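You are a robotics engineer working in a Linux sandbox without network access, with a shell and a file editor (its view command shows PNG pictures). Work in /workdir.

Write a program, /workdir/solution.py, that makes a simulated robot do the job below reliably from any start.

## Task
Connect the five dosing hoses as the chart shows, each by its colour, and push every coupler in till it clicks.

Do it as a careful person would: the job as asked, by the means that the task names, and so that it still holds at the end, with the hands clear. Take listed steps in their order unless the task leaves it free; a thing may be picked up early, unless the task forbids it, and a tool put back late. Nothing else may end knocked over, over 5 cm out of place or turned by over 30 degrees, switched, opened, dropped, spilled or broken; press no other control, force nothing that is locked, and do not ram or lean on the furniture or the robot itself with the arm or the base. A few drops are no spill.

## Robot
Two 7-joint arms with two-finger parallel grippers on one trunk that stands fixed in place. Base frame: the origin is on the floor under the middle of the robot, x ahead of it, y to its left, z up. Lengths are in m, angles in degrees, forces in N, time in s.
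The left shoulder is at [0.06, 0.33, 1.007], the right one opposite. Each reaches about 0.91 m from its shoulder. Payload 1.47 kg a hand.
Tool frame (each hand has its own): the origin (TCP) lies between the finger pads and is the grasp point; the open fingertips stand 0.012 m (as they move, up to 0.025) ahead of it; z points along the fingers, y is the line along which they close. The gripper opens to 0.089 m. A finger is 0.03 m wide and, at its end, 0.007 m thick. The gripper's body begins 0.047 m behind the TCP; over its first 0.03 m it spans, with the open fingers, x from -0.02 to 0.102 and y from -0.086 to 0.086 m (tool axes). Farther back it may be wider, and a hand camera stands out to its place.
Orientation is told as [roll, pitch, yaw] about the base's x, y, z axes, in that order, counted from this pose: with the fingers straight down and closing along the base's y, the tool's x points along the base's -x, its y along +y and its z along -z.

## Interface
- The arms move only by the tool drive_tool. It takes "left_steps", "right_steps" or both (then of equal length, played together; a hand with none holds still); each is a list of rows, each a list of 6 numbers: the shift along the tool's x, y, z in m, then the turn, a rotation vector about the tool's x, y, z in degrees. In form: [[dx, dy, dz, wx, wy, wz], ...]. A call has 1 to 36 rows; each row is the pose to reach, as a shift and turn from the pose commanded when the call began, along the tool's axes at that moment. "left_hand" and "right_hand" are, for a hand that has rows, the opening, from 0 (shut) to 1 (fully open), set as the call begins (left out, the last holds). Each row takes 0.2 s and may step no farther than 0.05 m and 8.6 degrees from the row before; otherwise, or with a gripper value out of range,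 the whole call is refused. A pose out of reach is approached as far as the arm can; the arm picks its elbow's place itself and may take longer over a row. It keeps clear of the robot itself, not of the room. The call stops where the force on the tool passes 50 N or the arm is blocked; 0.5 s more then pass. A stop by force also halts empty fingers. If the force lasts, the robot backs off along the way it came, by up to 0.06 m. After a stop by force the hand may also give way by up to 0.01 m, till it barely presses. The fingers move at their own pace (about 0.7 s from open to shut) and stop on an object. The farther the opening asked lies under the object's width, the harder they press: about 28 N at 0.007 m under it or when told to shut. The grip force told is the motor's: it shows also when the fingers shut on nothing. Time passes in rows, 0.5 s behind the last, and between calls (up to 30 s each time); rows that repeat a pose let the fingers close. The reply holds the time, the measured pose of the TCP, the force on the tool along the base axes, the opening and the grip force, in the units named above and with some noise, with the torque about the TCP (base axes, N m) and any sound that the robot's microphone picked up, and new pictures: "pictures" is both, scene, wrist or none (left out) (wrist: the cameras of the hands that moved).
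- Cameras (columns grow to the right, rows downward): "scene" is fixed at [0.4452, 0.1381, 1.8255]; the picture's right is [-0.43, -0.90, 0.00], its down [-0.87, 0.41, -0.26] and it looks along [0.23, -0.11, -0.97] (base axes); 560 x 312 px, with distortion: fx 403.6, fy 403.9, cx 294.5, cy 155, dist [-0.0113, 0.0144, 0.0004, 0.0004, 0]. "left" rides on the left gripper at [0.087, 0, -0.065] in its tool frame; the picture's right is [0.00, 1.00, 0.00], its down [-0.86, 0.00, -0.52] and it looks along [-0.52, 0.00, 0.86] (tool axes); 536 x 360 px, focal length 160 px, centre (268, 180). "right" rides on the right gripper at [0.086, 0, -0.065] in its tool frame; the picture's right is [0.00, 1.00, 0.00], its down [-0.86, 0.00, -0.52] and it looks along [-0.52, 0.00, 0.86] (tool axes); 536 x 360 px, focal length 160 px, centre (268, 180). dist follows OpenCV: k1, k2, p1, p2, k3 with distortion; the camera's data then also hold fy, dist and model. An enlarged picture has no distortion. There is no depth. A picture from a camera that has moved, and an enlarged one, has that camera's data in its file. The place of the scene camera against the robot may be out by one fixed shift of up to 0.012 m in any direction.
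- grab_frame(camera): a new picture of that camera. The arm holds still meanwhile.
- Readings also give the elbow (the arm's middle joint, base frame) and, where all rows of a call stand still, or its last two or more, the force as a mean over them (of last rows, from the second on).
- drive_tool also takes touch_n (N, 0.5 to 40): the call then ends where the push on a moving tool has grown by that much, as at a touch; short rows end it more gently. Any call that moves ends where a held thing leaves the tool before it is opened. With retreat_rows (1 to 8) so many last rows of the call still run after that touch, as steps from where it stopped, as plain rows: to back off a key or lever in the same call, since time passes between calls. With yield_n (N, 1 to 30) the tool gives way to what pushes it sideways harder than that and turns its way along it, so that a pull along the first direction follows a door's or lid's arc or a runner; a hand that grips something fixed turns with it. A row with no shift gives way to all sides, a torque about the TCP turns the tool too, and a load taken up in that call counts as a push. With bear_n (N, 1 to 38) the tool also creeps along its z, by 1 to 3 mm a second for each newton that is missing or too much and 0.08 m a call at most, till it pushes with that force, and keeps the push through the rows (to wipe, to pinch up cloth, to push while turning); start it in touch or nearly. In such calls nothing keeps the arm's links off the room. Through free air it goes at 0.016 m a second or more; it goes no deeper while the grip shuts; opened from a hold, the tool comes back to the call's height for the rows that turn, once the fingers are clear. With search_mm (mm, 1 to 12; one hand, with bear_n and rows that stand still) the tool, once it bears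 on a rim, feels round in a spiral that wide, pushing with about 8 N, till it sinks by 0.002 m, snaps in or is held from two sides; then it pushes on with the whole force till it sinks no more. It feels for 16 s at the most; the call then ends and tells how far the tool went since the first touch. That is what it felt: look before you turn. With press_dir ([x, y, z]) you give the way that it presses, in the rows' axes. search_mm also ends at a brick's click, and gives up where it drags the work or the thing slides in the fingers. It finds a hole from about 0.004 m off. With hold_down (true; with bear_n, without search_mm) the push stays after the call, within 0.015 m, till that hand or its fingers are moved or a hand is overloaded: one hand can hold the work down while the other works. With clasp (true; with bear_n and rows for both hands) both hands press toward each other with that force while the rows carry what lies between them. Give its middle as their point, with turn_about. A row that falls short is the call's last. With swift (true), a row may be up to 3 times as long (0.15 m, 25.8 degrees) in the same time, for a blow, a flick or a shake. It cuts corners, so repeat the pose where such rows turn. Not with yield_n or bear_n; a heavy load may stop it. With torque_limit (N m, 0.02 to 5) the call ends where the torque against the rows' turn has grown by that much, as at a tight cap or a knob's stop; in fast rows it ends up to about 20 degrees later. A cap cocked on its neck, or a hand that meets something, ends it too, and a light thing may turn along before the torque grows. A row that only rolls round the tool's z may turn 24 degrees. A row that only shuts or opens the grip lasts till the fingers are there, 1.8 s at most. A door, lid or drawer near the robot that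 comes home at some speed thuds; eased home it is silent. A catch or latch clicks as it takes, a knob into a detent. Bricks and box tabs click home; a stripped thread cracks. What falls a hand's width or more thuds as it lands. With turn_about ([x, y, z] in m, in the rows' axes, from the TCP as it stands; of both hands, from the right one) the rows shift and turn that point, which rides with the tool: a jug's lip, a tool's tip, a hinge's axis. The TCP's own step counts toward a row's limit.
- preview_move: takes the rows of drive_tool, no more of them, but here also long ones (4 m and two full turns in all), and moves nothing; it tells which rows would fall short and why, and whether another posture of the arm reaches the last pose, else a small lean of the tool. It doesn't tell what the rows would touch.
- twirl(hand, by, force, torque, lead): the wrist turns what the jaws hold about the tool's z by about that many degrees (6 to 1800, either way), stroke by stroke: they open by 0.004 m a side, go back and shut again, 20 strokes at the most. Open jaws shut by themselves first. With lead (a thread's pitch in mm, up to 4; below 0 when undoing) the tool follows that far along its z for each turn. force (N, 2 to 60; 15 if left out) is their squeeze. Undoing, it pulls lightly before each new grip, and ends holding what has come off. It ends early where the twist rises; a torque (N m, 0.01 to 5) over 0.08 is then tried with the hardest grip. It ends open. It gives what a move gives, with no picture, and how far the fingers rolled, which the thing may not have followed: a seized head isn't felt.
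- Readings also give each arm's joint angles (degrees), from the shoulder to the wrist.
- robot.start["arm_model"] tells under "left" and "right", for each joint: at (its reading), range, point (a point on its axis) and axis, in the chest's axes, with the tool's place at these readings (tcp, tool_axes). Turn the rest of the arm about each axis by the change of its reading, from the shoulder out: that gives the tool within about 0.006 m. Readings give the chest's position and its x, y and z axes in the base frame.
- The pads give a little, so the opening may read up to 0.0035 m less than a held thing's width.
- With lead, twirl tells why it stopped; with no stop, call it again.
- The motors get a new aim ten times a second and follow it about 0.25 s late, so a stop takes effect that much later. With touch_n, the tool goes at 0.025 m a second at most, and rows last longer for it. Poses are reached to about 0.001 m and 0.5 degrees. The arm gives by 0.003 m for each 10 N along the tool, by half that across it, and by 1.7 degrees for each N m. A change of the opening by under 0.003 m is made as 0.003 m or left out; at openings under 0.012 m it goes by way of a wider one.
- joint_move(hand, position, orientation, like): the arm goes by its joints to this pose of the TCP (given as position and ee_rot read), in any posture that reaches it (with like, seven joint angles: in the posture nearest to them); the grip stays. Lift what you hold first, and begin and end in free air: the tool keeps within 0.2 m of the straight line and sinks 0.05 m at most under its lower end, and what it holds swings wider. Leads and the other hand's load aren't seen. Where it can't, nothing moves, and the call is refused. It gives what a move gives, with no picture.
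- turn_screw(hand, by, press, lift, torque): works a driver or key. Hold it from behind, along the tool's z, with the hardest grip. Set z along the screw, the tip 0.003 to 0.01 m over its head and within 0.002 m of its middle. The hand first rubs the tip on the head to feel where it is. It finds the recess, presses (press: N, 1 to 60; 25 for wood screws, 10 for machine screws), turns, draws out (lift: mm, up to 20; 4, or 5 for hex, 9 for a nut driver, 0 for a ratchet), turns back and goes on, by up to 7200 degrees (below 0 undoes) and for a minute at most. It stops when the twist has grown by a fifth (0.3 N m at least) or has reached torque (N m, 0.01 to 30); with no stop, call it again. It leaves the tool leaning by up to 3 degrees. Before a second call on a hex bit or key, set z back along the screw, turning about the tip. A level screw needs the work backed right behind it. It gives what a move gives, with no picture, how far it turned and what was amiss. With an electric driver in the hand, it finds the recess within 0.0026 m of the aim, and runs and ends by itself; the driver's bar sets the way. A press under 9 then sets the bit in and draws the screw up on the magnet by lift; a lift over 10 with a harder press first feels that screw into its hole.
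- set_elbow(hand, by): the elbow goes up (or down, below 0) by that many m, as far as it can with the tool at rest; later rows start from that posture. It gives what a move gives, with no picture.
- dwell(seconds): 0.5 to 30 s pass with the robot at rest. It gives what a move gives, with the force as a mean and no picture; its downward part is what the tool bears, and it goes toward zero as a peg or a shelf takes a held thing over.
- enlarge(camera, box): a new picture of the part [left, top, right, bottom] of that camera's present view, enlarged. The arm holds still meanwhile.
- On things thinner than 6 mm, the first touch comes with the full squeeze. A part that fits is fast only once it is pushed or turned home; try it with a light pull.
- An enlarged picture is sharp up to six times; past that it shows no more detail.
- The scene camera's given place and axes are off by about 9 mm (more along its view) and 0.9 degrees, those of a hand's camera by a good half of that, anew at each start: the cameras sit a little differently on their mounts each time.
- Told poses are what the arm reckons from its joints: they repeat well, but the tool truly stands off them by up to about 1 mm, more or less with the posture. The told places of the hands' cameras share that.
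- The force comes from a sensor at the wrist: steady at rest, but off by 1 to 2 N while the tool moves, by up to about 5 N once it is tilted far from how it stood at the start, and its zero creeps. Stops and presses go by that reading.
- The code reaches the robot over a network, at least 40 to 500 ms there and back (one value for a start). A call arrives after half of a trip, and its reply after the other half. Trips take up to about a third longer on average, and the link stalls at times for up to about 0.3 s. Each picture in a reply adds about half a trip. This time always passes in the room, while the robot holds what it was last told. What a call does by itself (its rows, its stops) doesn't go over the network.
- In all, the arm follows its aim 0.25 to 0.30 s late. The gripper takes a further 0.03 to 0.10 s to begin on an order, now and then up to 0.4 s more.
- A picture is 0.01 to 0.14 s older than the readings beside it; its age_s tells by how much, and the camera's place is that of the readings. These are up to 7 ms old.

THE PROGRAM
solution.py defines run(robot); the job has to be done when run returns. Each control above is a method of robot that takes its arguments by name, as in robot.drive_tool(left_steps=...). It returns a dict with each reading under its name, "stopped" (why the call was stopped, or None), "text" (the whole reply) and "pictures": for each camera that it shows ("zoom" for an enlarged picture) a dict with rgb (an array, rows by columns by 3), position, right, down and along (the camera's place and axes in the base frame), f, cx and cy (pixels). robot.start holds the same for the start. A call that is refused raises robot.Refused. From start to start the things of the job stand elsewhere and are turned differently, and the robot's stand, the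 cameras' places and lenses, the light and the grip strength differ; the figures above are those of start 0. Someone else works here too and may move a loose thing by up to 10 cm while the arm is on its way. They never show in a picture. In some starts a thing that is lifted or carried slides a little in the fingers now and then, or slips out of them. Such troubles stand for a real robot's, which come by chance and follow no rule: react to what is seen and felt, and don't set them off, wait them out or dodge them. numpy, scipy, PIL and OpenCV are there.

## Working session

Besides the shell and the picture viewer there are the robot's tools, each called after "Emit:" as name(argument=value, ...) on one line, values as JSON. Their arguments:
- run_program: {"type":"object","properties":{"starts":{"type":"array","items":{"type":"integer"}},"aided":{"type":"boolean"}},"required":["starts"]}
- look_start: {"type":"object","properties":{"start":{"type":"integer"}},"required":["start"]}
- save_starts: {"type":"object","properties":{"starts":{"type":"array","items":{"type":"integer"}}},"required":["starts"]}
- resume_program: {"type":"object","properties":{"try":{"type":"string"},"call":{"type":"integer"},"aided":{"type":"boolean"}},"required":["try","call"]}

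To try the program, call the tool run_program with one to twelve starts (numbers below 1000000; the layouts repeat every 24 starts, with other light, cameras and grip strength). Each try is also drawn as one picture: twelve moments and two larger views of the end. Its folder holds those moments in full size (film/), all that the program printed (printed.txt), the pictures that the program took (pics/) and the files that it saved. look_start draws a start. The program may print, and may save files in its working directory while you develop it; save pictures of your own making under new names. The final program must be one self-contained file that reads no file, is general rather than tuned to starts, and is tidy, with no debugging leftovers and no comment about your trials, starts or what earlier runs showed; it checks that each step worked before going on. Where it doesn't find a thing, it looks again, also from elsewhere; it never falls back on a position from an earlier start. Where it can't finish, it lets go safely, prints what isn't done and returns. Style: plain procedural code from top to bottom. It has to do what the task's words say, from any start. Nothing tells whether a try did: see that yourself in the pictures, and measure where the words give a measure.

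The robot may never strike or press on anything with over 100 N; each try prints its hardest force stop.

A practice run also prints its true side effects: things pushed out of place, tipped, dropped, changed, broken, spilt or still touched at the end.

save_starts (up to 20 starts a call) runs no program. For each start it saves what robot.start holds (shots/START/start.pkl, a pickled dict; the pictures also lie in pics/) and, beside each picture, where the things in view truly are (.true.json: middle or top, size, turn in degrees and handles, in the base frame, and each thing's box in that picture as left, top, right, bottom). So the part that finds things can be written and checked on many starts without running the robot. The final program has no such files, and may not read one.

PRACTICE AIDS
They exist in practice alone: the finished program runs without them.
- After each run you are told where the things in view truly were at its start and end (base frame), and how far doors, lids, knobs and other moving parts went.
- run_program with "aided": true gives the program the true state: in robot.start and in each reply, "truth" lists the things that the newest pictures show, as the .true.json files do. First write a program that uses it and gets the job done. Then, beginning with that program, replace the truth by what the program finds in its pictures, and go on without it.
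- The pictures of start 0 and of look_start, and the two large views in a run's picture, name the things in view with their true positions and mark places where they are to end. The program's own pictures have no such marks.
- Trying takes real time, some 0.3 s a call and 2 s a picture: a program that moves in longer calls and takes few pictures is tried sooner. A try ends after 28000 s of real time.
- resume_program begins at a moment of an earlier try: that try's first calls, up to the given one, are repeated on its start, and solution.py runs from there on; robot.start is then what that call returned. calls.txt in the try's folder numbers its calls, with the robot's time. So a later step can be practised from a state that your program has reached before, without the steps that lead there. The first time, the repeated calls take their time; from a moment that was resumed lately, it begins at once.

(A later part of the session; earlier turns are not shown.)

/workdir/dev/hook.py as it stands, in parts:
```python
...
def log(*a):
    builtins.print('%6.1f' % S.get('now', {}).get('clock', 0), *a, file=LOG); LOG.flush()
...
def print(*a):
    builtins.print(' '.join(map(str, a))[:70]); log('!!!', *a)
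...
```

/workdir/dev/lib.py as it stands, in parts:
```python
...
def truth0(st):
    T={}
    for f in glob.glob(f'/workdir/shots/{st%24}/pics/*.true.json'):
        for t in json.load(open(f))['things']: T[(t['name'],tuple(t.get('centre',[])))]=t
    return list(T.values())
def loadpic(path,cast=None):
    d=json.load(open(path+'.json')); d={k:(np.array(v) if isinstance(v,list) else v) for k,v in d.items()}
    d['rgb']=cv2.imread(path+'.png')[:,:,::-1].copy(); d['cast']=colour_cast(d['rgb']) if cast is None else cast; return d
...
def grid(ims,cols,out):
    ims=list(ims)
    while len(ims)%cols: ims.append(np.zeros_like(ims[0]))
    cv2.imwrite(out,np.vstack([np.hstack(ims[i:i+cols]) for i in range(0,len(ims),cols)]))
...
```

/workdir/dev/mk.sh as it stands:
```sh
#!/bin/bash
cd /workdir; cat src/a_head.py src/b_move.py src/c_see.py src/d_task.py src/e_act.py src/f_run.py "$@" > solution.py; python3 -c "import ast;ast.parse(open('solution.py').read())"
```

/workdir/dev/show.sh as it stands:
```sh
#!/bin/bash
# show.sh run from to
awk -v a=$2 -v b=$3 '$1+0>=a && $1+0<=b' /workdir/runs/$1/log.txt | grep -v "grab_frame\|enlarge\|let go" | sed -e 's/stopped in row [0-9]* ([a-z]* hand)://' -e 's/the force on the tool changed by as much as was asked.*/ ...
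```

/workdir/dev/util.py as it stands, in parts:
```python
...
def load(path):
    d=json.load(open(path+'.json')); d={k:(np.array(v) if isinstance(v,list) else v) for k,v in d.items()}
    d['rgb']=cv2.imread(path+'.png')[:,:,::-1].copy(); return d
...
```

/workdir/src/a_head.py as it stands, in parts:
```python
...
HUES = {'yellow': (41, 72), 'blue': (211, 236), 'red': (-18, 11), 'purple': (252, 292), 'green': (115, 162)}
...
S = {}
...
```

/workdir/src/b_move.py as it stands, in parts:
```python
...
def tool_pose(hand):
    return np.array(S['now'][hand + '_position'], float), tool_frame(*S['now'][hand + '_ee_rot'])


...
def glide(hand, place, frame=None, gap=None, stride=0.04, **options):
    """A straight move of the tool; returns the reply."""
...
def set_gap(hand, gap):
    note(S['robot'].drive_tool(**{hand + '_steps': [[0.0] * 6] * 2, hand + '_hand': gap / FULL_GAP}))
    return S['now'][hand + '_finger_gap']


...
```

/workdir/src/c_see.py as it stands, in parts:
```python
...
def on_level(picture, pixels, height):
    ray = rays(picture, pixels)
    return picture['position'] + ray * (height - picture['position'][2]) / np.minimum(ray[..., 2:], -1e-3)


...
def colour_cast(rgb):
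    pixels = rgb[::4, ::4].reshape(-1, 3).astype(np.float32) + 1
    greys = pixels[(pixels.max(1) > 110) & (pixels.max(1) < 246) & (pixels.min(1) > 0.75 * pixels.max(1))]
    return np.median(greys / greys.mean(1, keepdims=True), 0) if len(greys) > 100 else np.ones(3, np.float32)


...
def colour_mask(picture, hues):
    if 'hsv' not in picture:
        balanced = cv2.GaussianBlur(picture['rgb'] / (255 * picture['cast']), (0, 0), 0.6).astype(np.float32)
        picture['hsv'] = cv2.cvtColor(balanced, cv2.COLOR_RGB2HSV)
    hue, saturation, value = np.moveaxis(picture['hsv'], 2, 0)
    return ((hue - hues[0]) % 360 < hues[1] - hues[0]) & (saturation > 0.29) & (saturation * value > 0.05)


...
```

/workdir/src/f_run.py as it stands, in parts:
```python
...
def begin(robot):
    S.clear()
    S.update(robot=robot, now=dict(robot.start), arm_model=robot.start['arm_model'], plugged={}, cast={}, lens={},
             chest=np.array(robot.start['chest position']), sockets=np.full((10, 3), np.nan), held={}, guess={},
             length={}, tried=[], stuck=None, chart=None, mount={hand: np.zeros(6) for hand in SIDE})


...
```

```bash
cd /workdir && cat > dev/t40.py <<'E'
import re,sys,glob,numpy as np
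rows=[]
for d in sorted(sum([glob.glob(a+'*') for a in sys.argv[1:]],[])):
    L=open(d+'/log.txt').read().split('\n')
    cur=None;held=None;col=None;sock=None
    for l in L:
        if '=== END' in l: col=l.split()[3]
        if '  held' in l: held=l
        if '  socket' in l: sock=l.split()[2]
        if '  nose' in l:
            cur=dict(run=d[5:],t=l.split()[0],col=col,sock=sock,held=held,ev=[]); rows.append(cur)
        if cur is not None:
            m=re.search(r'  (nose|hole|push \d+ \w+) \[([^\]]*)\]',l)
            if m: cur['ev'].append(m.group(1).replace('push ','p').replace(' False','').replace(' True','!')+'['+' '.join(m.group(2).split())+']')
            if 'search_mm' in l: cur['ev'].append('S'+('!' if 'snap' in l else ''))
            if '#' in l and 'drive' in l and "touch_n': 25" in l:
                cur['q']=re.findall(r'\[([^\]]*)\]',l)[1]
n=0
for r in rows:
    s=' '.join(r['ev'])
    m=re.search(r'held \[([^\]]*)\] lean (\S+).*short (\S+)',r['held'])
    c=np.array(m.group(1).split(),float)
    bad='p25[' in s
    n+=bad
    if bad or '-a' in sys.argv: print(r['run'],r['t'],r['col'],r['sock'],(c*1000).round(1),m.group(2),s)
print(n,len(rows))
E
python3 dev/t40.py runs/017 runs/016
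```

```text
016_start11 227.5 green 8 [-9.7 -0.4 17.2] 18.4 nose[0.6 -0.1 -2.7] p7[0.1 0.3 -5.8] hole[0.1 0.3 -5.8] p25[1.9 0.1 -13.1] p34![4.3 0.5 -20.2]
016_start21 163.8 green 8 [-8.7  0.  21.3] 28.5 nose[-0. 0.2 -1.5] p7[0.3 0.1 -3.8] hole[0.3 0.1 -3.8] p25[2.4 0.2 -10.] p34![3.7 0.2 -19.9]
016_start21 548.7 red 6 [-9.9  0.6 17.9] 15.9 nose[1.2 -0.2 -2.6] p7[0.6 0.1 -7.6] hole[0.6 0.1 -7.6] p25[2.9 0.1 -13.8] p34![3.9 0. -16.2]
016_start8 523.0 yellow 2 [-7.4  0.6 21.4] 12.2 nose[0.4 0.4 -1.] p7[0.3 0. -3.7] hole[0.3 0. -3.7] p25[1.7 1. -9.] p34[4.7 1.8 -10.3]
017_start1 128.7 green 8 [-9.5 -0.5 23.8] 19.8 nose[-0. -0. -0.8] p7[-0.6 0. -6.4] hole[-0.6 0. -6.4] p25[1.8 0. -9.9] p32![7.5 0.2 -21.6]
017_start1 505.2 purple 5 [-8.4  0.  24.4] 27.8 nose[0.4 -0.2 -2.2] p7[0.4 -0.1 -7.4] hole[0.4 -0.1 -7.4] p25[3.3 0.5 -10.6] p32![7.8 1.7 -20.8]
017_start13 498.1 blue 4 [-8.8  0.6 17.9] 17.4 nose[1. 0.4 -2.3] p7[1. -0.6 -9.4] hole[1. -0.6 -9.4] p25[2.5 -0.1 -12.] p32![4.2 0.6 -17.1]
017_start16 516.9 blue 4 [-8.7  0.8 16.9] 16.5 nose[1.3 0.3 -2.] p7[0.2 -0.3 -4.] hole[0.2 -0.3 -4.] p25[3.5 0.6 -11.6] p32![6. 1.6 -16.9]
017_start17 410.3 blue 4 [-10.1   0.1  18.7] 16.4 nose[0.6 -0.3 -3.2] p7[0.6 -0.4 -8.4] hole[0.6 -0.4 -8.4] p25[3.4 -1.6 -12.3] p32![5.4 -2.2 -17.3]
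017_start17 468.1 purple 7 [-6.8  0.6 21.6] 16.1 nose[-0.7 0.1 0.4] p7[-1. -0.4 -1.6] S hole[-0.8 -0.6 -6.6] p25[3.2 -3.1 -8.1] p32![7.2 -5.2 -14.1]
017_start20 244.3 blue 4 [-9.4 -0.5 20.2] 16.3 nose[0.4 -0.1 -1.] p7[0.4 0.1 -8.2] hole[0.4 0.1 -8.2] p25[1.7 0.4 -9.9] p32![1.2 0.5 -16.2]
017_start3 254.3 blue 1 [-8.4 -0.7 21. ] 10.2 nose[0.7 0.6 -1.9] p7[0. 0.2 -3.3] S hole[-0. 0.4 -9.4] p25[0.4 0.5 -10.7] p32![2.5 0.7 -16.5]
017_start8 418.5 blue 1 [-10.    0.6  24.6] 13.3 nose[1.1 -0.6 -2.8] p7[1.1 -0.8 -9.] hole[1.1 -0.8 -9.] p25[4. -1.5 -12.] p32![6.1 -1.5 -17.3]
13 171
```

```bash
cd /workdir && cat > dev/t41.py <<'E'
import pickle,sys,numpy as np
for d in sys.argv[1:]:
    D=pickle.load(open('runs/'+d+'/data.pkl','rb'))
    seen={}
    for it in D:
        for t in it['truth'] or []:
            if t['name'].endswith('coupler') and t['centre'][2]>0.79 and t.get('tilt') is not None:
                key=(t['name'],round(t['centre'][1],2))
                seen.setdefault(key,[]).append((it['clock'],t['centre'],t['tilt']))
    print(d)
    for k,v in seen.items():
        if v[-1][0]>D[-1]['clock']-60: print('  ',k,[(round(a),np.round(b,4).tolist(),c) for a,b,c in (v[0],v[len(v)//2],v[-1])])
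E
python3 dev/t41.py 017_start1 017_start3 017_start8; sed -n 80,92p runs/017_start1/calls.txt | cut -c1-200
```

```text
017_start1
   ('green coupler', -0.41) [(98, [0.73, -0.415, 0.823], 0), (410, [0.73, -0.415, 0.823], 1), (655, [0.73, -0.415, 0.823], 1)]
   ('green coupler', -0.33) [(124, [0.73, -0.329, 0.822], 2), (437, [0.73, -0.328, 0.8], 1), (655, [0.73, -0.328, 0.8], 1)]
   ('yellow coupler', 0.39) [(248, [0.731, 0.392, 0.909], 1), (482, [0.731, 0.392, 0.909], 1), (655, [0.731, 0.392, 0.909], 1)]
   ('yellow coupler', 0.13) [(297, [0.727, 0.126, 0.823], 2), (500, [0.727, 0.126, 0.823], 2), (655, [0.727, 0.126, 0.823], 2)]
   ('blue coupler', -0.03) [(389, [0.726, -0.034, 0.823], 1), (558, [0.726, -0.034, 0.823], 1), (655, [0.726, -0.034, 0.823], 1)]
   ('blue coupler', 0.25) [(437, [0.702, 0.246, 0.909], 1), (585, [0.702, 0.246, 0.909], 1), (655, [0.702, 0.246, 0.909], 1)]
   ('purple coupler', -0.28) [(482, [0.73, -0.275, 0.798], 1), (605, [0.73, -0.275, 0.798], 1), (655, [0.73, -0.275, 0.798], 1)]
   ('purple coupler', -0.11) [(536, [0.727, -0.106, 0.825], 2), (627, [0.727, -0.106, 0.825], 1), (655, [0.727, -0.106, 0.825], 1)]
   ('red coupler', 0.05) [(585, [0.726, 0.054, 0.823], 0), (634, [0.726, 0.054, 0.823], 0), (655, [0.726, 0.054, 0.823], 0)]
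   ('red coupler', -0.16) [(605, [0.661, -0.161, 0.825], 1), (605, [0.661, -0.161, 0.825], 1), (605, [0.661, -0.161, 0.825], 1)]
   ('red coupler', -0.22) [(627, [0.73, -0.222, 0.798], 1), (638, [0.73, -0.222, 0.798], 1), (655, [0.73, -0.222, 0.798], 1)]
017_start3
   ('green coupler', -0.32) [(135, [0.73, -0.315, 0.823], 1), (450, [0.73, -0.315, 0.823], 1), (705, [0.73, -0.315, 0.823], 1)]
   ('green coupler', -0.23) [(187, [0.73, -0.228, 0.798], 1), (476, [0.73, -0.228, 0.798], 1), (705, [0.73, -0.228, 0.798], 1)]
   ('blue coupler', 0.36) [(284, [0.75, 0.363, 0.912], 0), (499, [0.75, 0.363, 0.912], 0), (705, [0.75, 0.363, 0.912], 0)]
   ('blue coupler', 0.07) [(345, [0.726, 0.066, 0.823], 1), (544, [0.726, 0.066, 0.823], 1), (705, [0.726, 0.066, 0.823], 1)]
   ('yellow coupler', 0.5) [(402, [0.723, 0.498, 0.909], 0), (576, [0.723, 0.498, 0.909], 0), (705, [0.723, 0.498, 0.909], 0)]
   ('yellow coupler', 0.23) [(476, [0.726, 0.226, 0.823], 1), (605, [0.726, 0.226, 0.823], 1), (705, [0.726, 0.226, 0.823], 1)]
   ('red coupler', 0.15) [(529, [0.727, 0.154, 0.823], 2), (652, [0.726, 0.154, 0.823], 1), (705, [0.726, 0.153, 0.823], 1)]
   ('red coupler', -0.12) [(576, [0.73, -0.122, 0.798], 1), (656, [0.73, -0.122, 0.798], 1), (705, [0.73, -0.122, 0.798], 1)]
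   ('purple coupler', -0.17) [(636, [0.73, -0.175, 0.798], 1), (684, [0.73, -0.175, 0.798], 1), (705, [0.73, -0.175, 0.798], 1)]
   ('purple coupler', 0.05) [(652, [0.673, 0.05, 0.791], 45), (652, [0.673, 0.05, 0.791], 45), (652, [0.673, 0.05, 0.791], 45)]
   ('purple coupler', -0.07) [(656, [0.677, -0.066, 0.845], 2), (656, [0.677, -0.066, 0.845], 2), (656, [0.677, -0.066, 0.845], 2)]
   ('purple coupler', -0.01) [(679, [0.726, -0.006, 0.823], 1), (690, [0.726, -0.006, 0.823], 1), (705, [0.726, -0.006, 0.823], 1)]
017_start8
   ('green coupler', -0.52) [(104, [0.73, -0.515, 0.823], 0), (548, [0.73, -0.515, 0.823], 0), (842, [0.73, -0.515, 0.823], 0)]
   ('green coupler', -0.43) [(172, [0.73, -0.428, 0.798], 1), (587, [0.73, -0.428, 0.798], 1), (842, [0.73, -0.428, 0.798], 1)]
   ('blue coupler', 0.16) [(447, [0.714, 0.163, 0.911], 2), (668, [0.713, 0.163, 0.911], 1), (842, [0.713, 0.163, 0.911], 1)]
   ('blue coupler', -0.13) [(487, [0.726, -0.134, 0.823], 1), (675, [0.726, -0.134, 0.823], 1), (842, [0.726, -0.134, 0.823], 1)]
   ('purple coupler', -0.38) [(534, [0.73, -0.375, 0.798], 1), (701, [0.73, -0.375, 0.798], 1), (842, [0.73, -0.375, 0.798], 1)]
   ('purple coupler', -0.21) [(571, [0.727, -0.206, 0.823], 2), (718, [0.727, -0.206, 0.823], 2), (842, [0.727, -0.206, 0.823], 2)]
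   ('red coupler', -0.05) [(621, [0.726, -0.046, 0.823], 0), (744, [0.726, -0.046, 0.823], 0), (842, [0.726, -0.046, 0.823], 0)]
   ('red coupler', -0.32) [(659, [0.73, -0.322, 0.798], 1), (768, [0.73, -0.322, 0.798], 1), (842, [0.73, -0.322, 0.798], 1)]
   ('yellow coupler', 0.29) [(768, [0.714, 0.294, 0.909], 0), (822, [0.714, 0.294, 0.909], 0), (842, [0.714, 0.294, 0.909], 0)]
   ('yellow coupler', 0.09) [(787, [0.656, 0.086, 0.85], 1), (787, [0.656, 0.086, 0.85], 1), (787, [0.656, 0.086, 0.85], 1)]
   ('yellow coupler', 0.03) [(814, [0.726, 0.026, 0.823], 1), (826, [0.726, 0.026, 0.823], 1), (842, [0.726, 0.026, 0.823], 1)]
80 130.7 s drive_tool
81 134.9 s drive_tool
82 136.2 s drive_tool
83 137.4 s drive_tool
84 143.3 s drive_tool
85 145.6 s drive_tool
86 146.8 s drive_tool
87 148.3 s drive_tool
88 150.7 s joint_move
89 152.8 s joint_move
90 154.4 s joint_move
91 154.5 s grab_frame
92 156.0 s joint_move
```

```bash
cd /workdir && cat > dev/exp1.py <<'E'


def run(robot):
    begin(robot) if 'arm_model' in robot.start else S.update(robot=robot, now=dict(robot.start))
    hand = 'right'
    def tell(tag, r=None):
        t = robot.grab_frame(camera=hand)['truth']
        g = [(x['centre'], x.get('tilt')) for x in t if x['name'] == 'green coupler' and abs(x['centre'][1] + 0.328) < 0.02]
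        print(tag, g, S['now'][hand + '_position'], S['now'][hand + '_ft_force'], [l for l in r['text'].split('\n') if l.startswith('heard')] if r else '')
    tell('start')
    glide(hand, tool_pose(hand)[0] + 0.008 * Z)
    set_gap(hand, 0)
    tell('shut')
    tell('push 25', glide(hand, tool_pose(hand)[0] - 0.05 * Z, stride=0.0015, touch_n=25))
    for f in (4, 7, 10, 13, 16):
        tell('pull %d' % f, glide(hand, tool_pose(hand)[0] + 0.025 * Z, stride=0.001, touch_n=f))
E
dev/mk.sh dev/exp1.py
```

```text
(no output)
```

Emit:
resume_program(try="017_start1", call=86, aided=true)

```text
start 1: the program ran to its end; ended at 176 s after 16 calls; force stops 0; side effects: dose green hose a is still touched; picture: runs/018_start1/film.png
truly, at the start (base frame, m): blue dosing hose middle [0.614, -0.013, 0.744]; blue coupler middle [0.615, 0.25, 0.748], turned -30.0 degrees; blue coupler middle [0.612, -0.276, 0.748], turned -27.0 degrees; green dosing hose middle [0.649, -0.271, 0.744]; green coupler middle [0.661, -0.124, 0.748], turned -32.0 degrees; green coupler middle [0.635, -0.419, 0.748], turned -17.0 degrees; red dosing hose middle [0.555, -0.197, 0.744]; red coupler middle [0.555, 0.016, 0.748], turned 3.0 degrees; red coupler middle [0.556, -0.41, 0.748], turned 0.0 degrees; yellow dosing hose middle [0.642, 0.183, 0.744]; yellow coupler middle [0.645, 0.416, 0.748], turned 12.0 degrees; yellow coupler middle [0.64, -0.05, 0.748], turned 29.0 degrees; purple dosing hose middle [0.578, 0.27, 0.744]; purple coupler middle [0.578, 0.443, 0.748], turned -23.0 degrees; purple coupler middle [0.578, 0.097, 0.748], turned -24.0 degrees; rinse aid jerrycan middle [0.743, 0.254, 0.823], turned -79.0 degrees
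truly, at the end (base frame, m): blue dosing hose middle [0.614, -0.013, 0.744]; blue coupler middle [0.615, 0.25, 0.748], turned -30.0 degrees; blue coupler middle [0.612, -0.276, 0.748], turned -27.0 degrees; green dosing hose middle [0.738, -0.385, 0.927]; green coupler middle [0.73, -0.328, 0.877], turned 30.0 degrees; green coupler middle [0.73, -0.415, 0.823], turned 176.0 degrees; red dosing hose middle [0.555, -0.197, 0.744]; red coupler middle [0.555, 0.016, 0.748], turned 3.0 degrees; red coupler middle [0.556, -0.41, 0.748], turned 0.0 degrees; yellow dosing hose middle [0.642, 0.183, 0.744]; yellow coupler middle [0.645, 0.416, 0.748], turned 12.0 degrees; yellow coupler middle [0.64, -0.05, 0.748], turned 29.0 degrees; purple dosing hose middle [0.578, 0.27, 0.744]; purple coupler middle [0.578, 0.443, 0.748], turned -23.0 degrees; purple coupler middle [0.578, 0.097, 0.748], turned -24.0 degrees; cutlery polisher stop button middle [0.564, 0.62, 0.77], slid to -0.0 (shut 0.0, open 0.004)
truly, parts that move: cutlery polisher stop button slides from 0 (shut) to 4 (open) mm: -0 at the start, -0 to -0 on the way, -0 at the end
start [([0.73, -0.328, 0.8], 1)] [0.7164, -0.3286, 0.8075] [0.2, -0.1, 0.2] 
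shut [([0.73, -0.328, 0.8], 1)] [0.7162, -0.3283, 0.815] [0.3, -0.1, 0.2] 
push 25 [([0.73, -0.328, 0.798], 1)] [0.7161, -0.3283, 0.8129] [-0.3, 0.2, 2.0] []
pull 4 [([0.731, -0.328, 0.798], 2)] [0.7165, -0.3284, 0.8131] [-0.4, -0.3, 0.0] []
pull 7 [([0.731, -0.328, 0.809], 2)] [0.7166, -0.3285, 0.8234] [-5.7, -0.2, 4.2] ['heard: pop']
pull 10 [([0.73, -0.328, 0.828], 3)] [0.7159, -0.329, 0.8422] [0.2, -0.2, -0.4] []
pull 13 [([0.731, -0.328, 0.852], 3)] [0.7165, -0.3284, 0.8666] [-0.1, -0.2, -0.3] []
pull 16 [([0.73, -0.328, 0.877], 3)] [0.7159, -0.3283, 0.8914] [0.2, -0.4, -0.1] []
```

```bash
cd /workdir && cat runs/017_start4/log.txt | cut -c1-170; ls runs/017_start4/pics | head -40
```

```text
   0.0 #1 joint l  [0.38, 0.52, 1.0603] [-31 -33   0 136   0  62   0] dq 0 F [-0.1, 0.7, -0.1] gap 0.0888  
   3.9 #2 joint r  [0.6204, -0.1402, 0.9989] [ 18  23   1  81   0  76 -95] dq 0 F [0.0, 0.0, 0.4] gap 0.0888  
   6.1 #3 grab_frame 
   6.1 #4 joint r  [0.62, -0.1803, 1.0003] [16 21 -1 84  0 75 85] dq 1 F [-0.1, 0.1, 0.0] gap 0.0888  
  11.0 #5 grab_frame 
  11.0 #6 joint r  [0.6603, -0.17, 1.0197] [ 12  10   4 105  -1  40   1] dq 3 F [-0.4, 0.6, -0.2] gap 0.0888  
  14.0 #7 grab_frame 
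  14.0 #8 joint r  [0.5997, -0.1397, 0.9593] [ 19  18   1 145   0 -55   0] dq 0 F [-1.2, 1.2, -1.0] gap 0.0888  
  17.3 #9 grab_frame 
  17.3 #10 joint r  [0.5998, -0.2162, 0.9801] [ 14   6  -2 150   0 -42   0] dq 2 F [-1.2, 0.8, -1.1] gap 0.0888  
  19.5 #11 enlarge [133, 0, 468, 225]
  19.5 #12 joint r  [0.58, -0.1159, 0.9802] [ 20   8   3 147   1 -41  -1] dq 2 F [-1.0, 0.6, -0.7] gap 0.0888  
  21.3 #13 enlarge [165, 0, 500, 225]
  21.3 #14 joint r  [0.579, -0.347, 0.9806] [  6   2  -9 156  -1 -44   1] dq 8 F [-0.9, 1.1, -1.0] gap 0.0888  
  23.1 #15 enlarge [94, 0, 429, 225]
  23.1 #16 joint r  [0.5297, -0.2151, 0.9808] [ 14  -4   0 163   0 -45   0] dq 0 F [-1.4, 1.2, -0.9] gap 0.0888  
  24.8 #17 enlarge [85, 0, 531, 300]
  24.8 !!! Stopped: the chart could not be read
  24.8 #18 joint r  [0.3792, -0.5198, 1.06] [-31 -33   0 136   0  62   0] dq 0 F [-0.1, 0.6, -0.1] gap 0.0888  
  28.5 !!! Not fully connected: yellow, blue, red, purple, green.
000_left.json
000_left.png
000_right.json
000_right.png
000_scene.json
000_scene.png
004_right.json
004_right.png
006_right.json
006_right.png
009_right.json
009_right.png
012_right.json
012_right.png
014_zoom.json
014_zoom.png
016_zoom.json
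016_zoom.png
019_zoom.json
019_zoom.png
021_zoom.json
021_zoom.png
```

```bash
cd /workdir && python3 -c "
import cv2,numpy as np
ims=[cv2.imread('runs/017_start4/pics/%s_zoom.png'%k) for k in ('014','016','019','021')]
print([i.shape for i in ims])
h=max(i.shape[0] for i in ims);w=max(i.shape[1] for i in ims)
ims=[cv2.copyMakeBorder(i,0,h-i.shape[0],0,w-i.shape[1],0) for i in ims]
cv2.imwrite('v/c4.png',np.vstack([np.hstack(ims[:2]),np.hstack(ims[2:])]))"
```

```text
[(360, 536, 3), (360, 536, 3), (360, 536, 3), (360, 536, 3)]
```

View /workdir/v/c4.png

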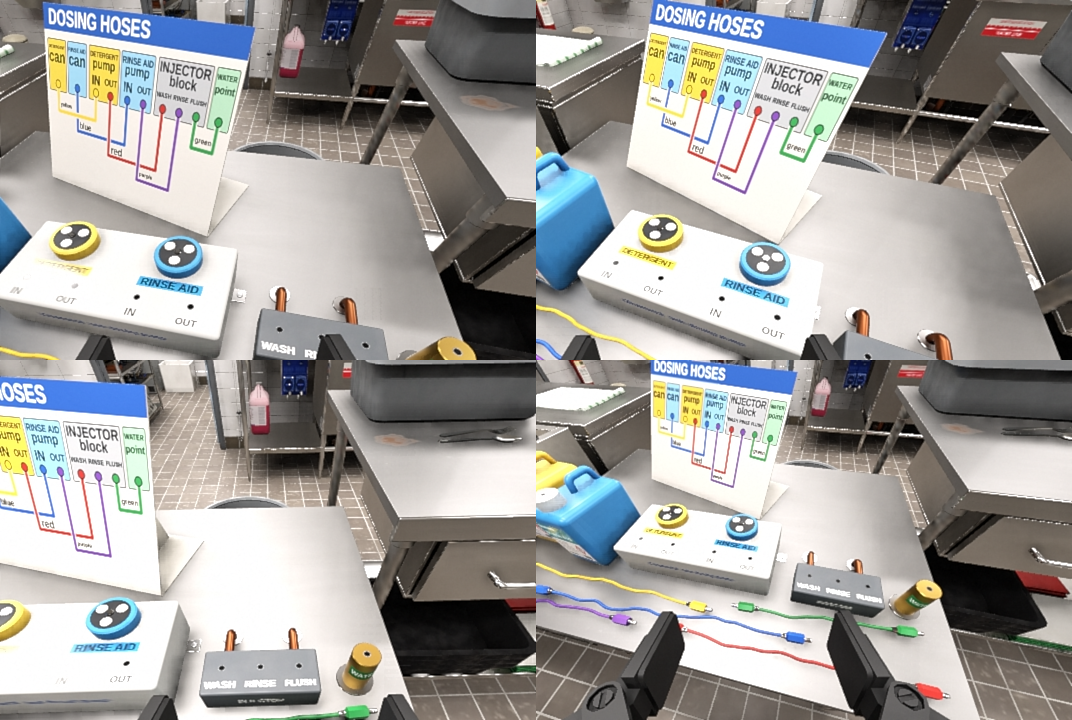

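```bash
cd /workdir && cat dev/lib.py | head -60; ls dev; ls shots | head -80; cat runs/017_start4/pics/014_zoom.json
```

```text
for _f in ('a_head','b_move','c_see','d_task','e_act','f_run'):
    import os
    if os.path.exists(f'/workdir/src/{_f}.py'): exec(compile(open(f'/workdir/src/{_f}.py').read(),f'/workdir/src/{_f}.py','exec'))
import pickle,time,json,glob,sys
np.set_printoptions(precision=4,suppress=True,linewidth=200)
def truth0(st):
    T={}
    for f in glob.glob(f'/workdir/shots/{st%24}/pics/*.true.json'):
        for t in json.load(open(f))['things']: T[(t['name'],tuple(t.get('centre',[])))]=t
    return list(T.values())
def loadpic(path,cast=None):
    d=json.load(open(path+'.json')); d={k:(np.array(v) if isinstance(v,list) else v) for k,v in d.items()}
    d['rgb']=cv2.imread(path+'.png')[:,:,::-1].copy(); d['cast']=colour_cast(d['rgb']) if cast is None else cast; return d
def draw(view,fit,s=2):
    im=cv2.resize(view['rgb'][:,:,::-1],None,fx=s,fy=s,interpolation=cv2.INTER_CUBIC)
    cs,_=cv2.findContours(cv2.resize(view['mask'].astype(np.uint8),None,fx=s,fy=s,interpolation=0),cv2.RETR_LIST,cv2.CHAIN_APPROX_NONE)
    cv2.drawContours(im,cs,-1,(255,255,255),1)
    for part,c in ((BODY,(255,0,255)),(FERRULE,(255,255,0)),(NOSE,(0,160,255))):
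        p=((project(view,fit['centre']+part@fit['axes'].T)+0.5)*s-0.5)
        cv2.polylines(im,[cv2.convexHull(np.round(p*8).astype(np.int32))],True,c,1,shift=3)
    cv2.putText(im,'%.2f'%likeness(view,fit['centre'],fit['axes']),(3,14),0,0.5,(0,255,255))
    return im
def grid(ims,cols,out):
    ims=list(ims)
    while len(ims)%cols: ims.append(np.zeros_like(ims[0]))
    cv2.imwrite(out,np.vstack([np.hstack(ims[i:i+cols]) for i in range(0,len(ims),cols)]))
def loaddata(run):
    def un(v):
        if isinstance(v,dict): return {k:(cv2.imdecode(x,1) if k=='rgb' else un(x)) for k,x in v.items()}
        if isinstance(v,list): return [un(x) for x in v]
        return v
    return un(pickle.load(open(f'/workdir/runs/{run}/data.pkl','rb')))
def restore(d):
    S.clear(); S.update(d['state'])
aid.py
base.py
cal0.pkl
cal15.pkl
cal23.pkl
cal9.pkl
e1.py
e2.py
e3.py
e4.py
e5.py
edge.py
exp1.py
fake.py
free.pkl
freefit.pkl
held.pkl
hook.py
kin.py
kin2.py
lib.py
mk.sh
mont.py
show.sh
src_old
sub.py
t1.py
t10.py
t11.py
t12.py
t13.py
t14.py
t15.py
t16.py
t17.py
t2.py
t20.py
t21.py
t22.py
t23.py
t24.py
t25.py
t26.py
t27.py
t28.py
t29.py
t3.py
t30.py
t31.py
t32.py
t4.py
t40.py
t41.py
t5.py
t6.py
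t7.py
t8.py
t9.py
util.py
x1.py
x2.py
x3.py
y1.py
0
1
10
11
12
13
14
15
16
17
18
19
2
20
21
22
23
3
4
5
6
7
8
9
{"position": [0.5758, -0.2212, 1.0862], "right": [0.2073, -0.9782, 0.0003], "down": [-0.802, -0.1702, -0.5726], "along": [0.5602, 0.1185, -0.8198], "f": 255.7, "cx": 216.0, "cy": 288.0, "age_s": 0.028}
```

```bash
cd /workdir && cat > dev/t42.py <<'E'
exec(open('dev/lib.py').read())
ims=[]
cast=colour_cast(cv2.imread('runs/017_start4/pics/012_right.png')[:,:,::-1])
for k in ('014','016'):
    p=loadpic('runs/017_start4/pics/%s_zoom'%k,cast)
    labels = sum((k + 1) * colour_mask(p, hues).astype(np.uint8) for k, hues in enumerate(HUES.values()))
    pal=np.array([[0,0,0],[0,255,255],[255,100,0],[0,0,255],[200,0,160],[0,200,0]],np.uint8)
    x0=30 if k=='014' else 90
    ims+= [cv2.resize(p['rgb'][:220,x0:x0+240,::-1],None,fx=2.5,fy=2.5,interpolation=0),cv2.resize(pal[labels][:220,x0:x0+240],None,fx=2.5,fy=2.5,interpolation=0)]
grid(ims,2,'v/c4.png')
# where the chart stands in all layouts
for st in range(24):
    T=truth0(st)
    print(st,[(t['name'],t.get('centre'),t.get('turn')) for t in T if 'chart' in t['name'] or 'card' in t['name']])
print(sorted({t['name'] for t in T}))
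E
python3 dev/t42.py
```

```text
0 []
1 []
2 []
3 []
4 []
5 []
6 []
7 []
8 []
9 []
10 []
11 []
12 []
13 []
14 []
15 []
16 []
17 []
18 []
19 []
20 []
21 []
22 []
23 []
['blue coupler', 'blue dosing hose', 'green coupler', 'green dosing hose', 'purple coupler', 'purple dosing hose', 'red coupler', 'red dosing hose', 'rinse aid jerrycan', 'yellow coupler', 'yellow dosing hose']
```

View /workdir/v/c4.png

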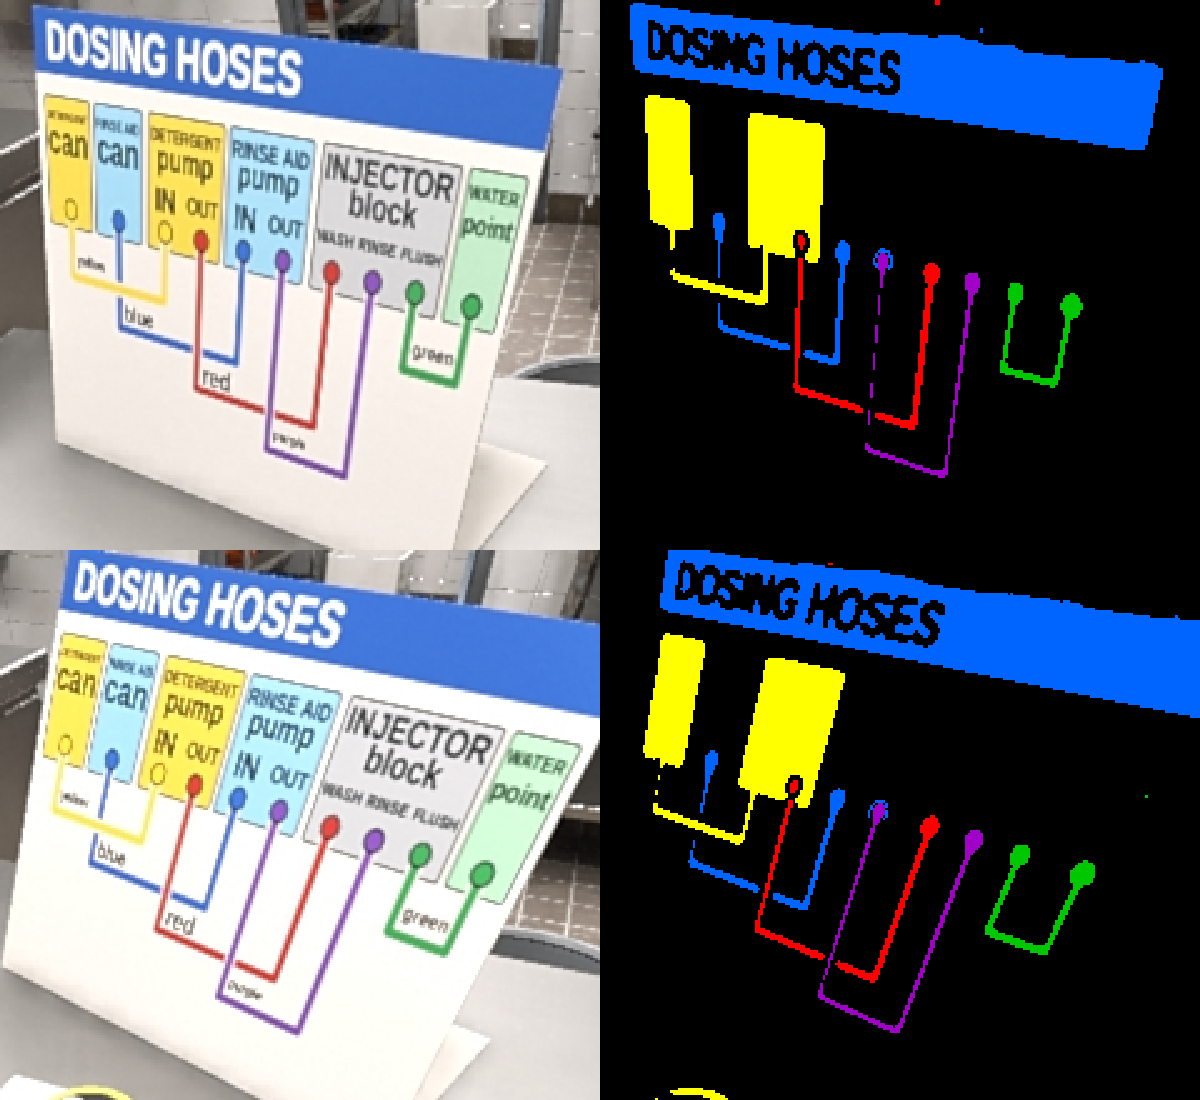

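```bash
cd /workdir && cat > dev/t43.py <<'E'
exec(open('dev/lib.py').read())
import re
ims=[]
for d in sorted(glob.glob('runs/016_*')+glob.glob('runs/017_*')):
    f=sorted(glob.glob(d+'/pics/*_zoom.png'))[0][:-4]
    p=loadpic(f)
    m=colour_mask(p,HUES['blue'])[:180].astype(np.uint8)
    n,lab,st,c=cv2.connectedComponentsWithStats(cv2.morphologyEx(m,cv2.MORPH_CLOSE,np.ones((5,5))))
    k=1+st[1:,4].argmax()
    ys,xs=np.nonzero(lab==k)
    l=[xs.min(),ys[xs<xs.min()+4].mean()]; r=[xs.max(),ys[xs>xs.max()-4].mean()]
    L=open(d+'/log.txt').read(); m=re.search(r'survey \[([^\]]*)\]',L)
    foot=np.array(m.group(1).split(),float) if m else np.array([.73,-.466,.74])
    e=on_level(p,np.array([l,r]),0.74+0.245)-foot
    print(d,st[k],e.round(3).tolist())
    ims.append(cv2.resize(p['rgb'][:,:,::-1],None,fx=.5,fy=.5,interpolation=cv2.INTER_AREA))
grid(ims,5,'v/c4.png')
E
python3 dev/t43.py
```

```text
runs/016_start0 [  164     0   320    99 12912] [[0.396, 0.451, 0.245], [0.373, 0.005, 0.245]]
runs/016_start11 [  73    5  250   66 7527] [[0.409, 0.646, 0.244], [0.392, 0.217, 0.244]]
runs/016_start12 [  27   10  252   55 7528] [[0.322, 0.699, 0.245], [0.431, 0.296, 0.245]]
runs/016_start21 [  47    0  297   64 9368] [[0.434, 0.647, 0.245], [0.632, 0.124, 0.245]]
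runs/016_start5 [   72     0   323    50 12388] [[0.504, 0.664, 0.244], [0.584, 0.055, 0.244]]
runs/016_start8 [  102     0   282    76 10297] [[0.4, 0.534, 0.244], [0.385, 0.091, 0.244]]
runs/017_start1 [   76     0   299    89 12149] [[0.384, 0.612, 0.244], [0.375, 0.138, 0.244]]
runs/017_start13 [   85     0   285    87 10798] [[0.369, 0.587, 0.247], [0.706, 0.12, 0.247]]
runs/017_start15 [   77     0   295    61 10265] [[0.364, 0.559, 0.245], [0.411, 0.105, 0.245]]
runs/017_start16 [  37    0  257   61 8213] [[0.441, 0.721, 0.244], [0.452, 0.246, 0.244]]
runs/017_start17 [  81    3  245   55 7200] [[0.423, 0.641, 0.245], [0.485, 0.216, 0.245]]
runs/017_start19 [  71    0  303   51 9378] [[0.431, 0.652, 0.244], [0.721, 0.109, 0.244]]
runs/017_start20 [  38    0  263   40 7914] [[0.522, 0.765, 0.245], [0.568, 0.239, 0.245]]
runs/017_start22 [  100     0   323    81 12710] [[0.339, 0.547, 0.245], [0.426, 0.071, 0.245]]
runs/017_start23 [   77     0   301    61 10767] [[0.369, 0.579, 0.245], [0.463, 0.105, 0.245]]
runs/017_start3 [  158     0   304    86 11961] [[0.471, 0.516, 0.244], [0.495, 0.047, 0.244]]
runs/017_start4 [  42    0  213   60 6174] [[0.483, 0.725, 0.245], [0.41, 0.302, 0.245]]
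runs/017_start8 [  101     0   283    73 10372] [[0.402, 0.536, 0.244], [0.38, 0.093, 0.244]]
```

View /workdir/v/c4.png

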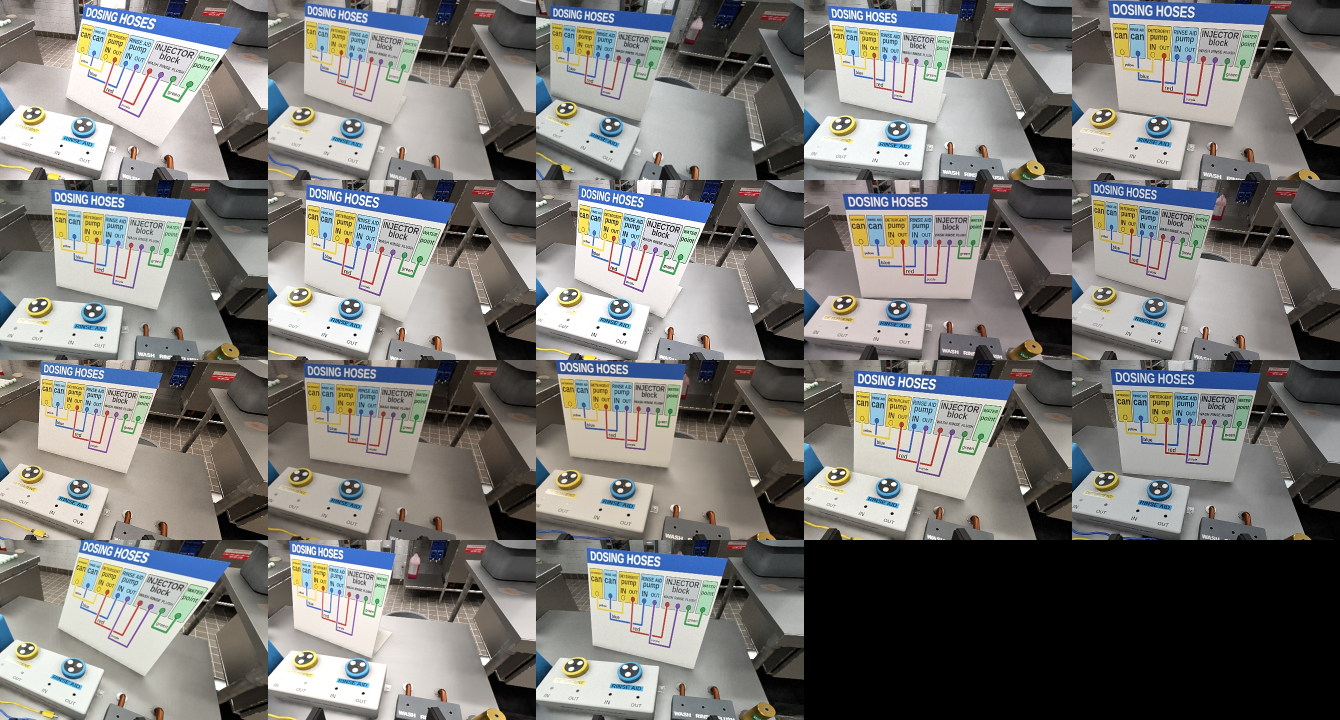

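```bash
cd /workdir && dev/show.sh 017_start17 428 510; ls runs/017_start17/film
```

```text
 428.9 === END purple [0, 1, 2, 4, 8, 9] [[0.611, 0.494, 0.749], [0.578, 0.154, 0.752]]
 428.9 #264 joint l [0.5284, 0.2773, 0.9541] [ 6 -15 2 155 6 0 -3] dq 1 F [-0.4, -0.4, -0.3] gap 0.0295 
 431.2 #265 joint l [0.38, 0.5198, 1.0607] [-30 -33 0 136 0 62 1] dq 0 F [0.4, -0.2, 0.2] gap 0.0295 
 433.4 #266 joint r [0.3938, -0.218, 0.9561] [ 18 -40 0 162 0 35 0] dq 0 F [-0.1, 0.7, 0.1] gap 0.0304 
 435.2 #267 joint r [0.4082, 0.0839, 0.8512] [ 51 12 -1 135 -1 8 1] dq 1 F [-0.2, 0.5, -0.4] gap 0.0304 
 437.0 #270 joint r [0.4671, 0.2238, 0.9116] [52 31 2 92 -2 35 1] dq 1 F [0.2, 0.5, -0.1] gap 0.0304 
 438.9 spots purple 1 [[0.58, 0.149, 0.745]]
 438.9 measure purple [0.5776 0.1506 0.7486] [-0. -1. 0.01] edges 33 match 0.90 err [-0.4 -1.4 0.6] tilt 90/90
 438.9 leans left {10: 1.74, 16: 0.83, 22: 0.7, 28: 0.9}
 438.9 leans right {10: 0.04, 16: 0.24, 22: 0.45, 28: 0.7}
 438.9 grip left cost 2.17 depth 0.004 lean 16 z [-0. -0.28 -0.96]
 438.9 grip right cost 3.03 depth 0.000 lean 10 z [ 0.25 -0.17 -0.95]
 438.9 #273 joint r [0.4242, -0.1485, 0.9868] [ 25 -23 1 141 0 48 0] dq 0 F [-0.1, 0.8, 0.0] gap 0.0304 
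 443.0 #274 joint r [0.3795, -0.5201, 1.0601] [-30 -33 -1 136 0 62 0] dq 0 F [0.0, 0.3, 0.1] gap 0.0304 
 445.0 #275 drive l {'left_hand': 0.26} [0.3801, 0.52, 1.0604] [-30 -33 0 136 -1 62 0] F [0.2, -0.1, 0.1] gap 0.0229 
 446.2 #276 joint l [0.5777, 0.1792, 0.817] [ 8 23 4 115 22 41 85] dq 0 F [-0.2, 0.1, 0.5] gap 0.0229 
 448.9 refit moved [-0.9 0.7 -0.9] turned 0.2 edges 36 match 0.88 err [-1.2 -0.7 -0.2] tilt 90/90
 448.9 #278 drive l [0.5768, 0.1722, 0.7895] [ 8 26 5 115 23 38 84] F [-0.5, -0.1, 0.6] gap 0.0229 
 450.2 #279 drive l {'touch_n': 3} [0.5764, 0.1663, 0.7685] [ 8 29 5 115 23 35 84] F [-0.2, -0.3, 0.9] gap 0.0229 TOUCH
 452.5 #280 drive l {'left_hand': 0.0} [0.5764, 0.1664, 0.7687] [ 9 29 5 115 23 34 84] F [0.1, 0.1, 1.0] gap 0.0184 
 453.7 #281 drive l {'touch_n': 20} [0.5763, 0.1664, 0.7985] [ 9 25 4 115 22 38 86] F [-0.4, 0.0, 0.0] gap 0.0184 
 455.9 held [-0.007 0.0006 0.02 ] lean 9.5 moved [ 2. 0.6 -3.8] short 0.0042 edges 27 match 0.67 err [0. 2.3 3.2] tilt 96/90
 455.9 #283 joint l [0.5812, -0.0579, 0.8197] [ 45 40 -7 87 -11 48 106] dq 0 F [-0.2, -0.7, -0.6] gap 0.0184 
 458.4 #284 joint l [0.5841, -0.1696, 0.83] [ 59 54 -12 67 -28 52 116] dq 0 F [-0.2, -0.6, -0.2] gap 0.0184 
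 459.6 #285 joint l [0.5858, -0.2826, 0.84] [ 66 77 -19 34 -43 57 126] dq 2 F [-0.6, -0.8, -0.9] gap 0.0184 
 461.1 #286 joint l [0.6596, -0.2825, 0.8328] [ 62 90 -30 29 -79 45 132] dq 1 F [-0.4, -1.3, -1.6] gap 0.0184 
 462.7 socket 7 [ 0.7293 -0.2252 0.7857] [-0.1 0.5 0.1]
 462.7 held [-0.0068 0.0006 0.0216] lean 16.1 moved [ 0.1 -0.1 1.6] short 0.0042 edges 28 match 0.62 err [-2.4 -0.4 3.3] tilt 17/16
 462.7 #289 drive l [0.7101, -0.2134, 0.834] [ 54 73 -31 46 -144 7 175] F [-0.9, -0.9, -0.9] gap 0.0184 
 465.7 #290 drive l {'touch_n': 2.5} [0.7127, -0.2154, 0.8257] [ 49 72 -19 46 -142 10 162] F [-1.1, -1.5, -0.4] gap 0.0184 TOUCH
 468.1 nose [-0.7 0.1 0.4] tilt 0.2
 468.1 #291 drive l {'touch_n': 7} [0.7124, -0.2158, 0.8237] [ 45 71 -11 48 -143 13 156] F [-1.6, -2.4, 0.0] gap 0.0184 TOUCH
 469.9 push 7 False [-1. -0.4 -1.6] [-0.04, -0.01, 0.13]
 469.9 #292 drive l {'bear_n': 10, 'search_mm': 5} [0.7114, -0.2156, 0.8181] [ 45 70 -10 50 -147 17 159] F [-1.8, -1.5, -0.1] gap 0.0184 SANK ['the left tool went since the first touch: [-0.
 472.7 hole [-0.8 -0.6 -6.6]
 472.7 #293 drive l {'touch_n': 25} [0.7141, -0.2174, 0.8158] [ 45 72 -8 50 -149 20 160] F [-5.4, 2.0, 2.1] gap 0.0184 TOUCH
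 477.0 push 25 False [ 3.2 -3.1 -8.1] [-0.04, -0.13, 0.19]
 477.0 #294 drive l {'left_hand': 0.25} [0.7141, -0.2172, 0.8157] [ 45 71 -8 51 -149 21 160] F [-0.8, -1.0, -0.5] gap 0.022 
 478.8 #295 drive l {'left_hand': 0.0} [0.7142, -0.2171, 0.8159] [ 45 71 -8 51 -149 21 160] F [-0.5, -0.5, -0.3] gap 0.0184 
 480.0 #296 drive l {'touch_n': 32} [0.717, -0.2187, 0.809] [ 44 73 -7 50 -150 23 161] F [-3.2, 2.2, 1.7] gap 0.0184 TOUCH
 485.3 push 32 True [ 7.2 -5.2 -14.1] [-0.05, -0.13, 0.17]
 485.3 #297 drive l {'touch_n': 4.0} [0.717, -0.2187, 0.8091] [ 44 73 -7 50 -151 23 161] F [-0.7, -0.9, -0.4] gap 0.0184 TOUCH
 487.3 holds -0.9 True
 487.3 #298 drive l {'left_hand': 0.34} [0.7173, -0.219, 0.8093] [ 44 73 -7 49 -150 23 160] F [-0.9, -1.1, -0.6] gap 0.0301 
 488.5 #299 drive l [0.6833, -0.1996, 0.8213] [ 45 60 -4 71 -156 32 164] F [-0.4, -1.0, -0.4] gap 0.0301 
 489.9 === END purple [0, 1, 2, 4, 7, 8, 9] [[0.693, 0.006, 0.76], [0.578, 0.151, 0.749]]
 489.9 #300 joint l [0.5315, 0.16, 0.9405] [ 36 -1 -2 136 -78 47 82] dq 0 F [0.2, -1.0, -0.6] gap 0.0301 
 492.3 #301 joint l [0.3795, 0.5196, 1.0603] [-30 -33 -1 136 0 62 0] dq 0 F [0.0, -0.2, 0.1] gap 0.0301 
 494.7 #302 joint r [0.5231, -0.0637, 0.8604] [ 30 10 0 136 0 9 0] dq 0 F [0.0, 0.8, -0.1] gap 0.0304 
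 496.7 #305 joint r [0.5834, 0.0761, 0.9203] [37 25 0 99 0 34 0] dq 0 F [0.0, 1.0, -0.2] gap 0.0304 
 498.5 spots purple 0 []
 498.5 #308 joint r [0.5631, -0.0648, 0.9204] [ 31 9 -3 122 1 27 -1] dq 2 F [-0.4, 0.5, -0.3] gap 0.0304 
 500.2 #311 joint r [0.6589, 0.0465, 0.9805] [33 33 -1 76 0 51 0] dq 0 F [-0.1, 0.7, 0.2] gap 0.0304 
 502.1 spots purple 1 [[0.705, 0.029, 0.828]]
 502.1 #314 joint r [0.5342, -0.0409, 0.9283] [ 32 5 0 128 0 21 0] dq 0 F [-0.2, 0.6, 0.0] gap 0.0304 
 504.4 #317 joint r [0.5945, 0.0996, 0.9885] [36 26 3 86 -2 46 1] dq 3 F [0.1, 0.7, -0.3] gap 0.0304 
 506.2 spots purple 1 [[0.703, 0.028, 0.831]]
 506.2 measure purple [0.705 0.0309 0.8236] [-0.11 0.9 -0.41] edges 29 match 0.84 err [-0. -1.1 -0.4] tilt 66/65
 506.2 leans left {10: 0.49, 16: 0.18, 22: 0.39, 28: 0.61}
 506.2 leans right {10: 0.33, 16: 0.11, 22: 0.31, 28: 0.52}
 506.2 grip left cost inf
 506.2 grip right cost inf
 506.2 grip left cost inf
 506.2 grip right cost inf
 506.2 !!! purple hose: the fingers have no room at the purple coupler
 506.2 === END purple [0, 1, 2, 4, 7, 8, 9] [[0.705, 0.031, 0.824], [0.578, 0.151, 0.749]]
 506.2 #320 joint r [0.5351, -0.0378, 0.924] [ 30 6 1 128 0 20 0] dq 1 F [-0.3, 0.9, 0.2] gap 0.0304 
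00_0s.png
01_28s.png
02_65s.png
03_90s.png
04_138s.png
05_174s.png
06_247s.png
07_313s.png
08_435s.png
09_543s.png
10_707s.png
11_767s.png
```

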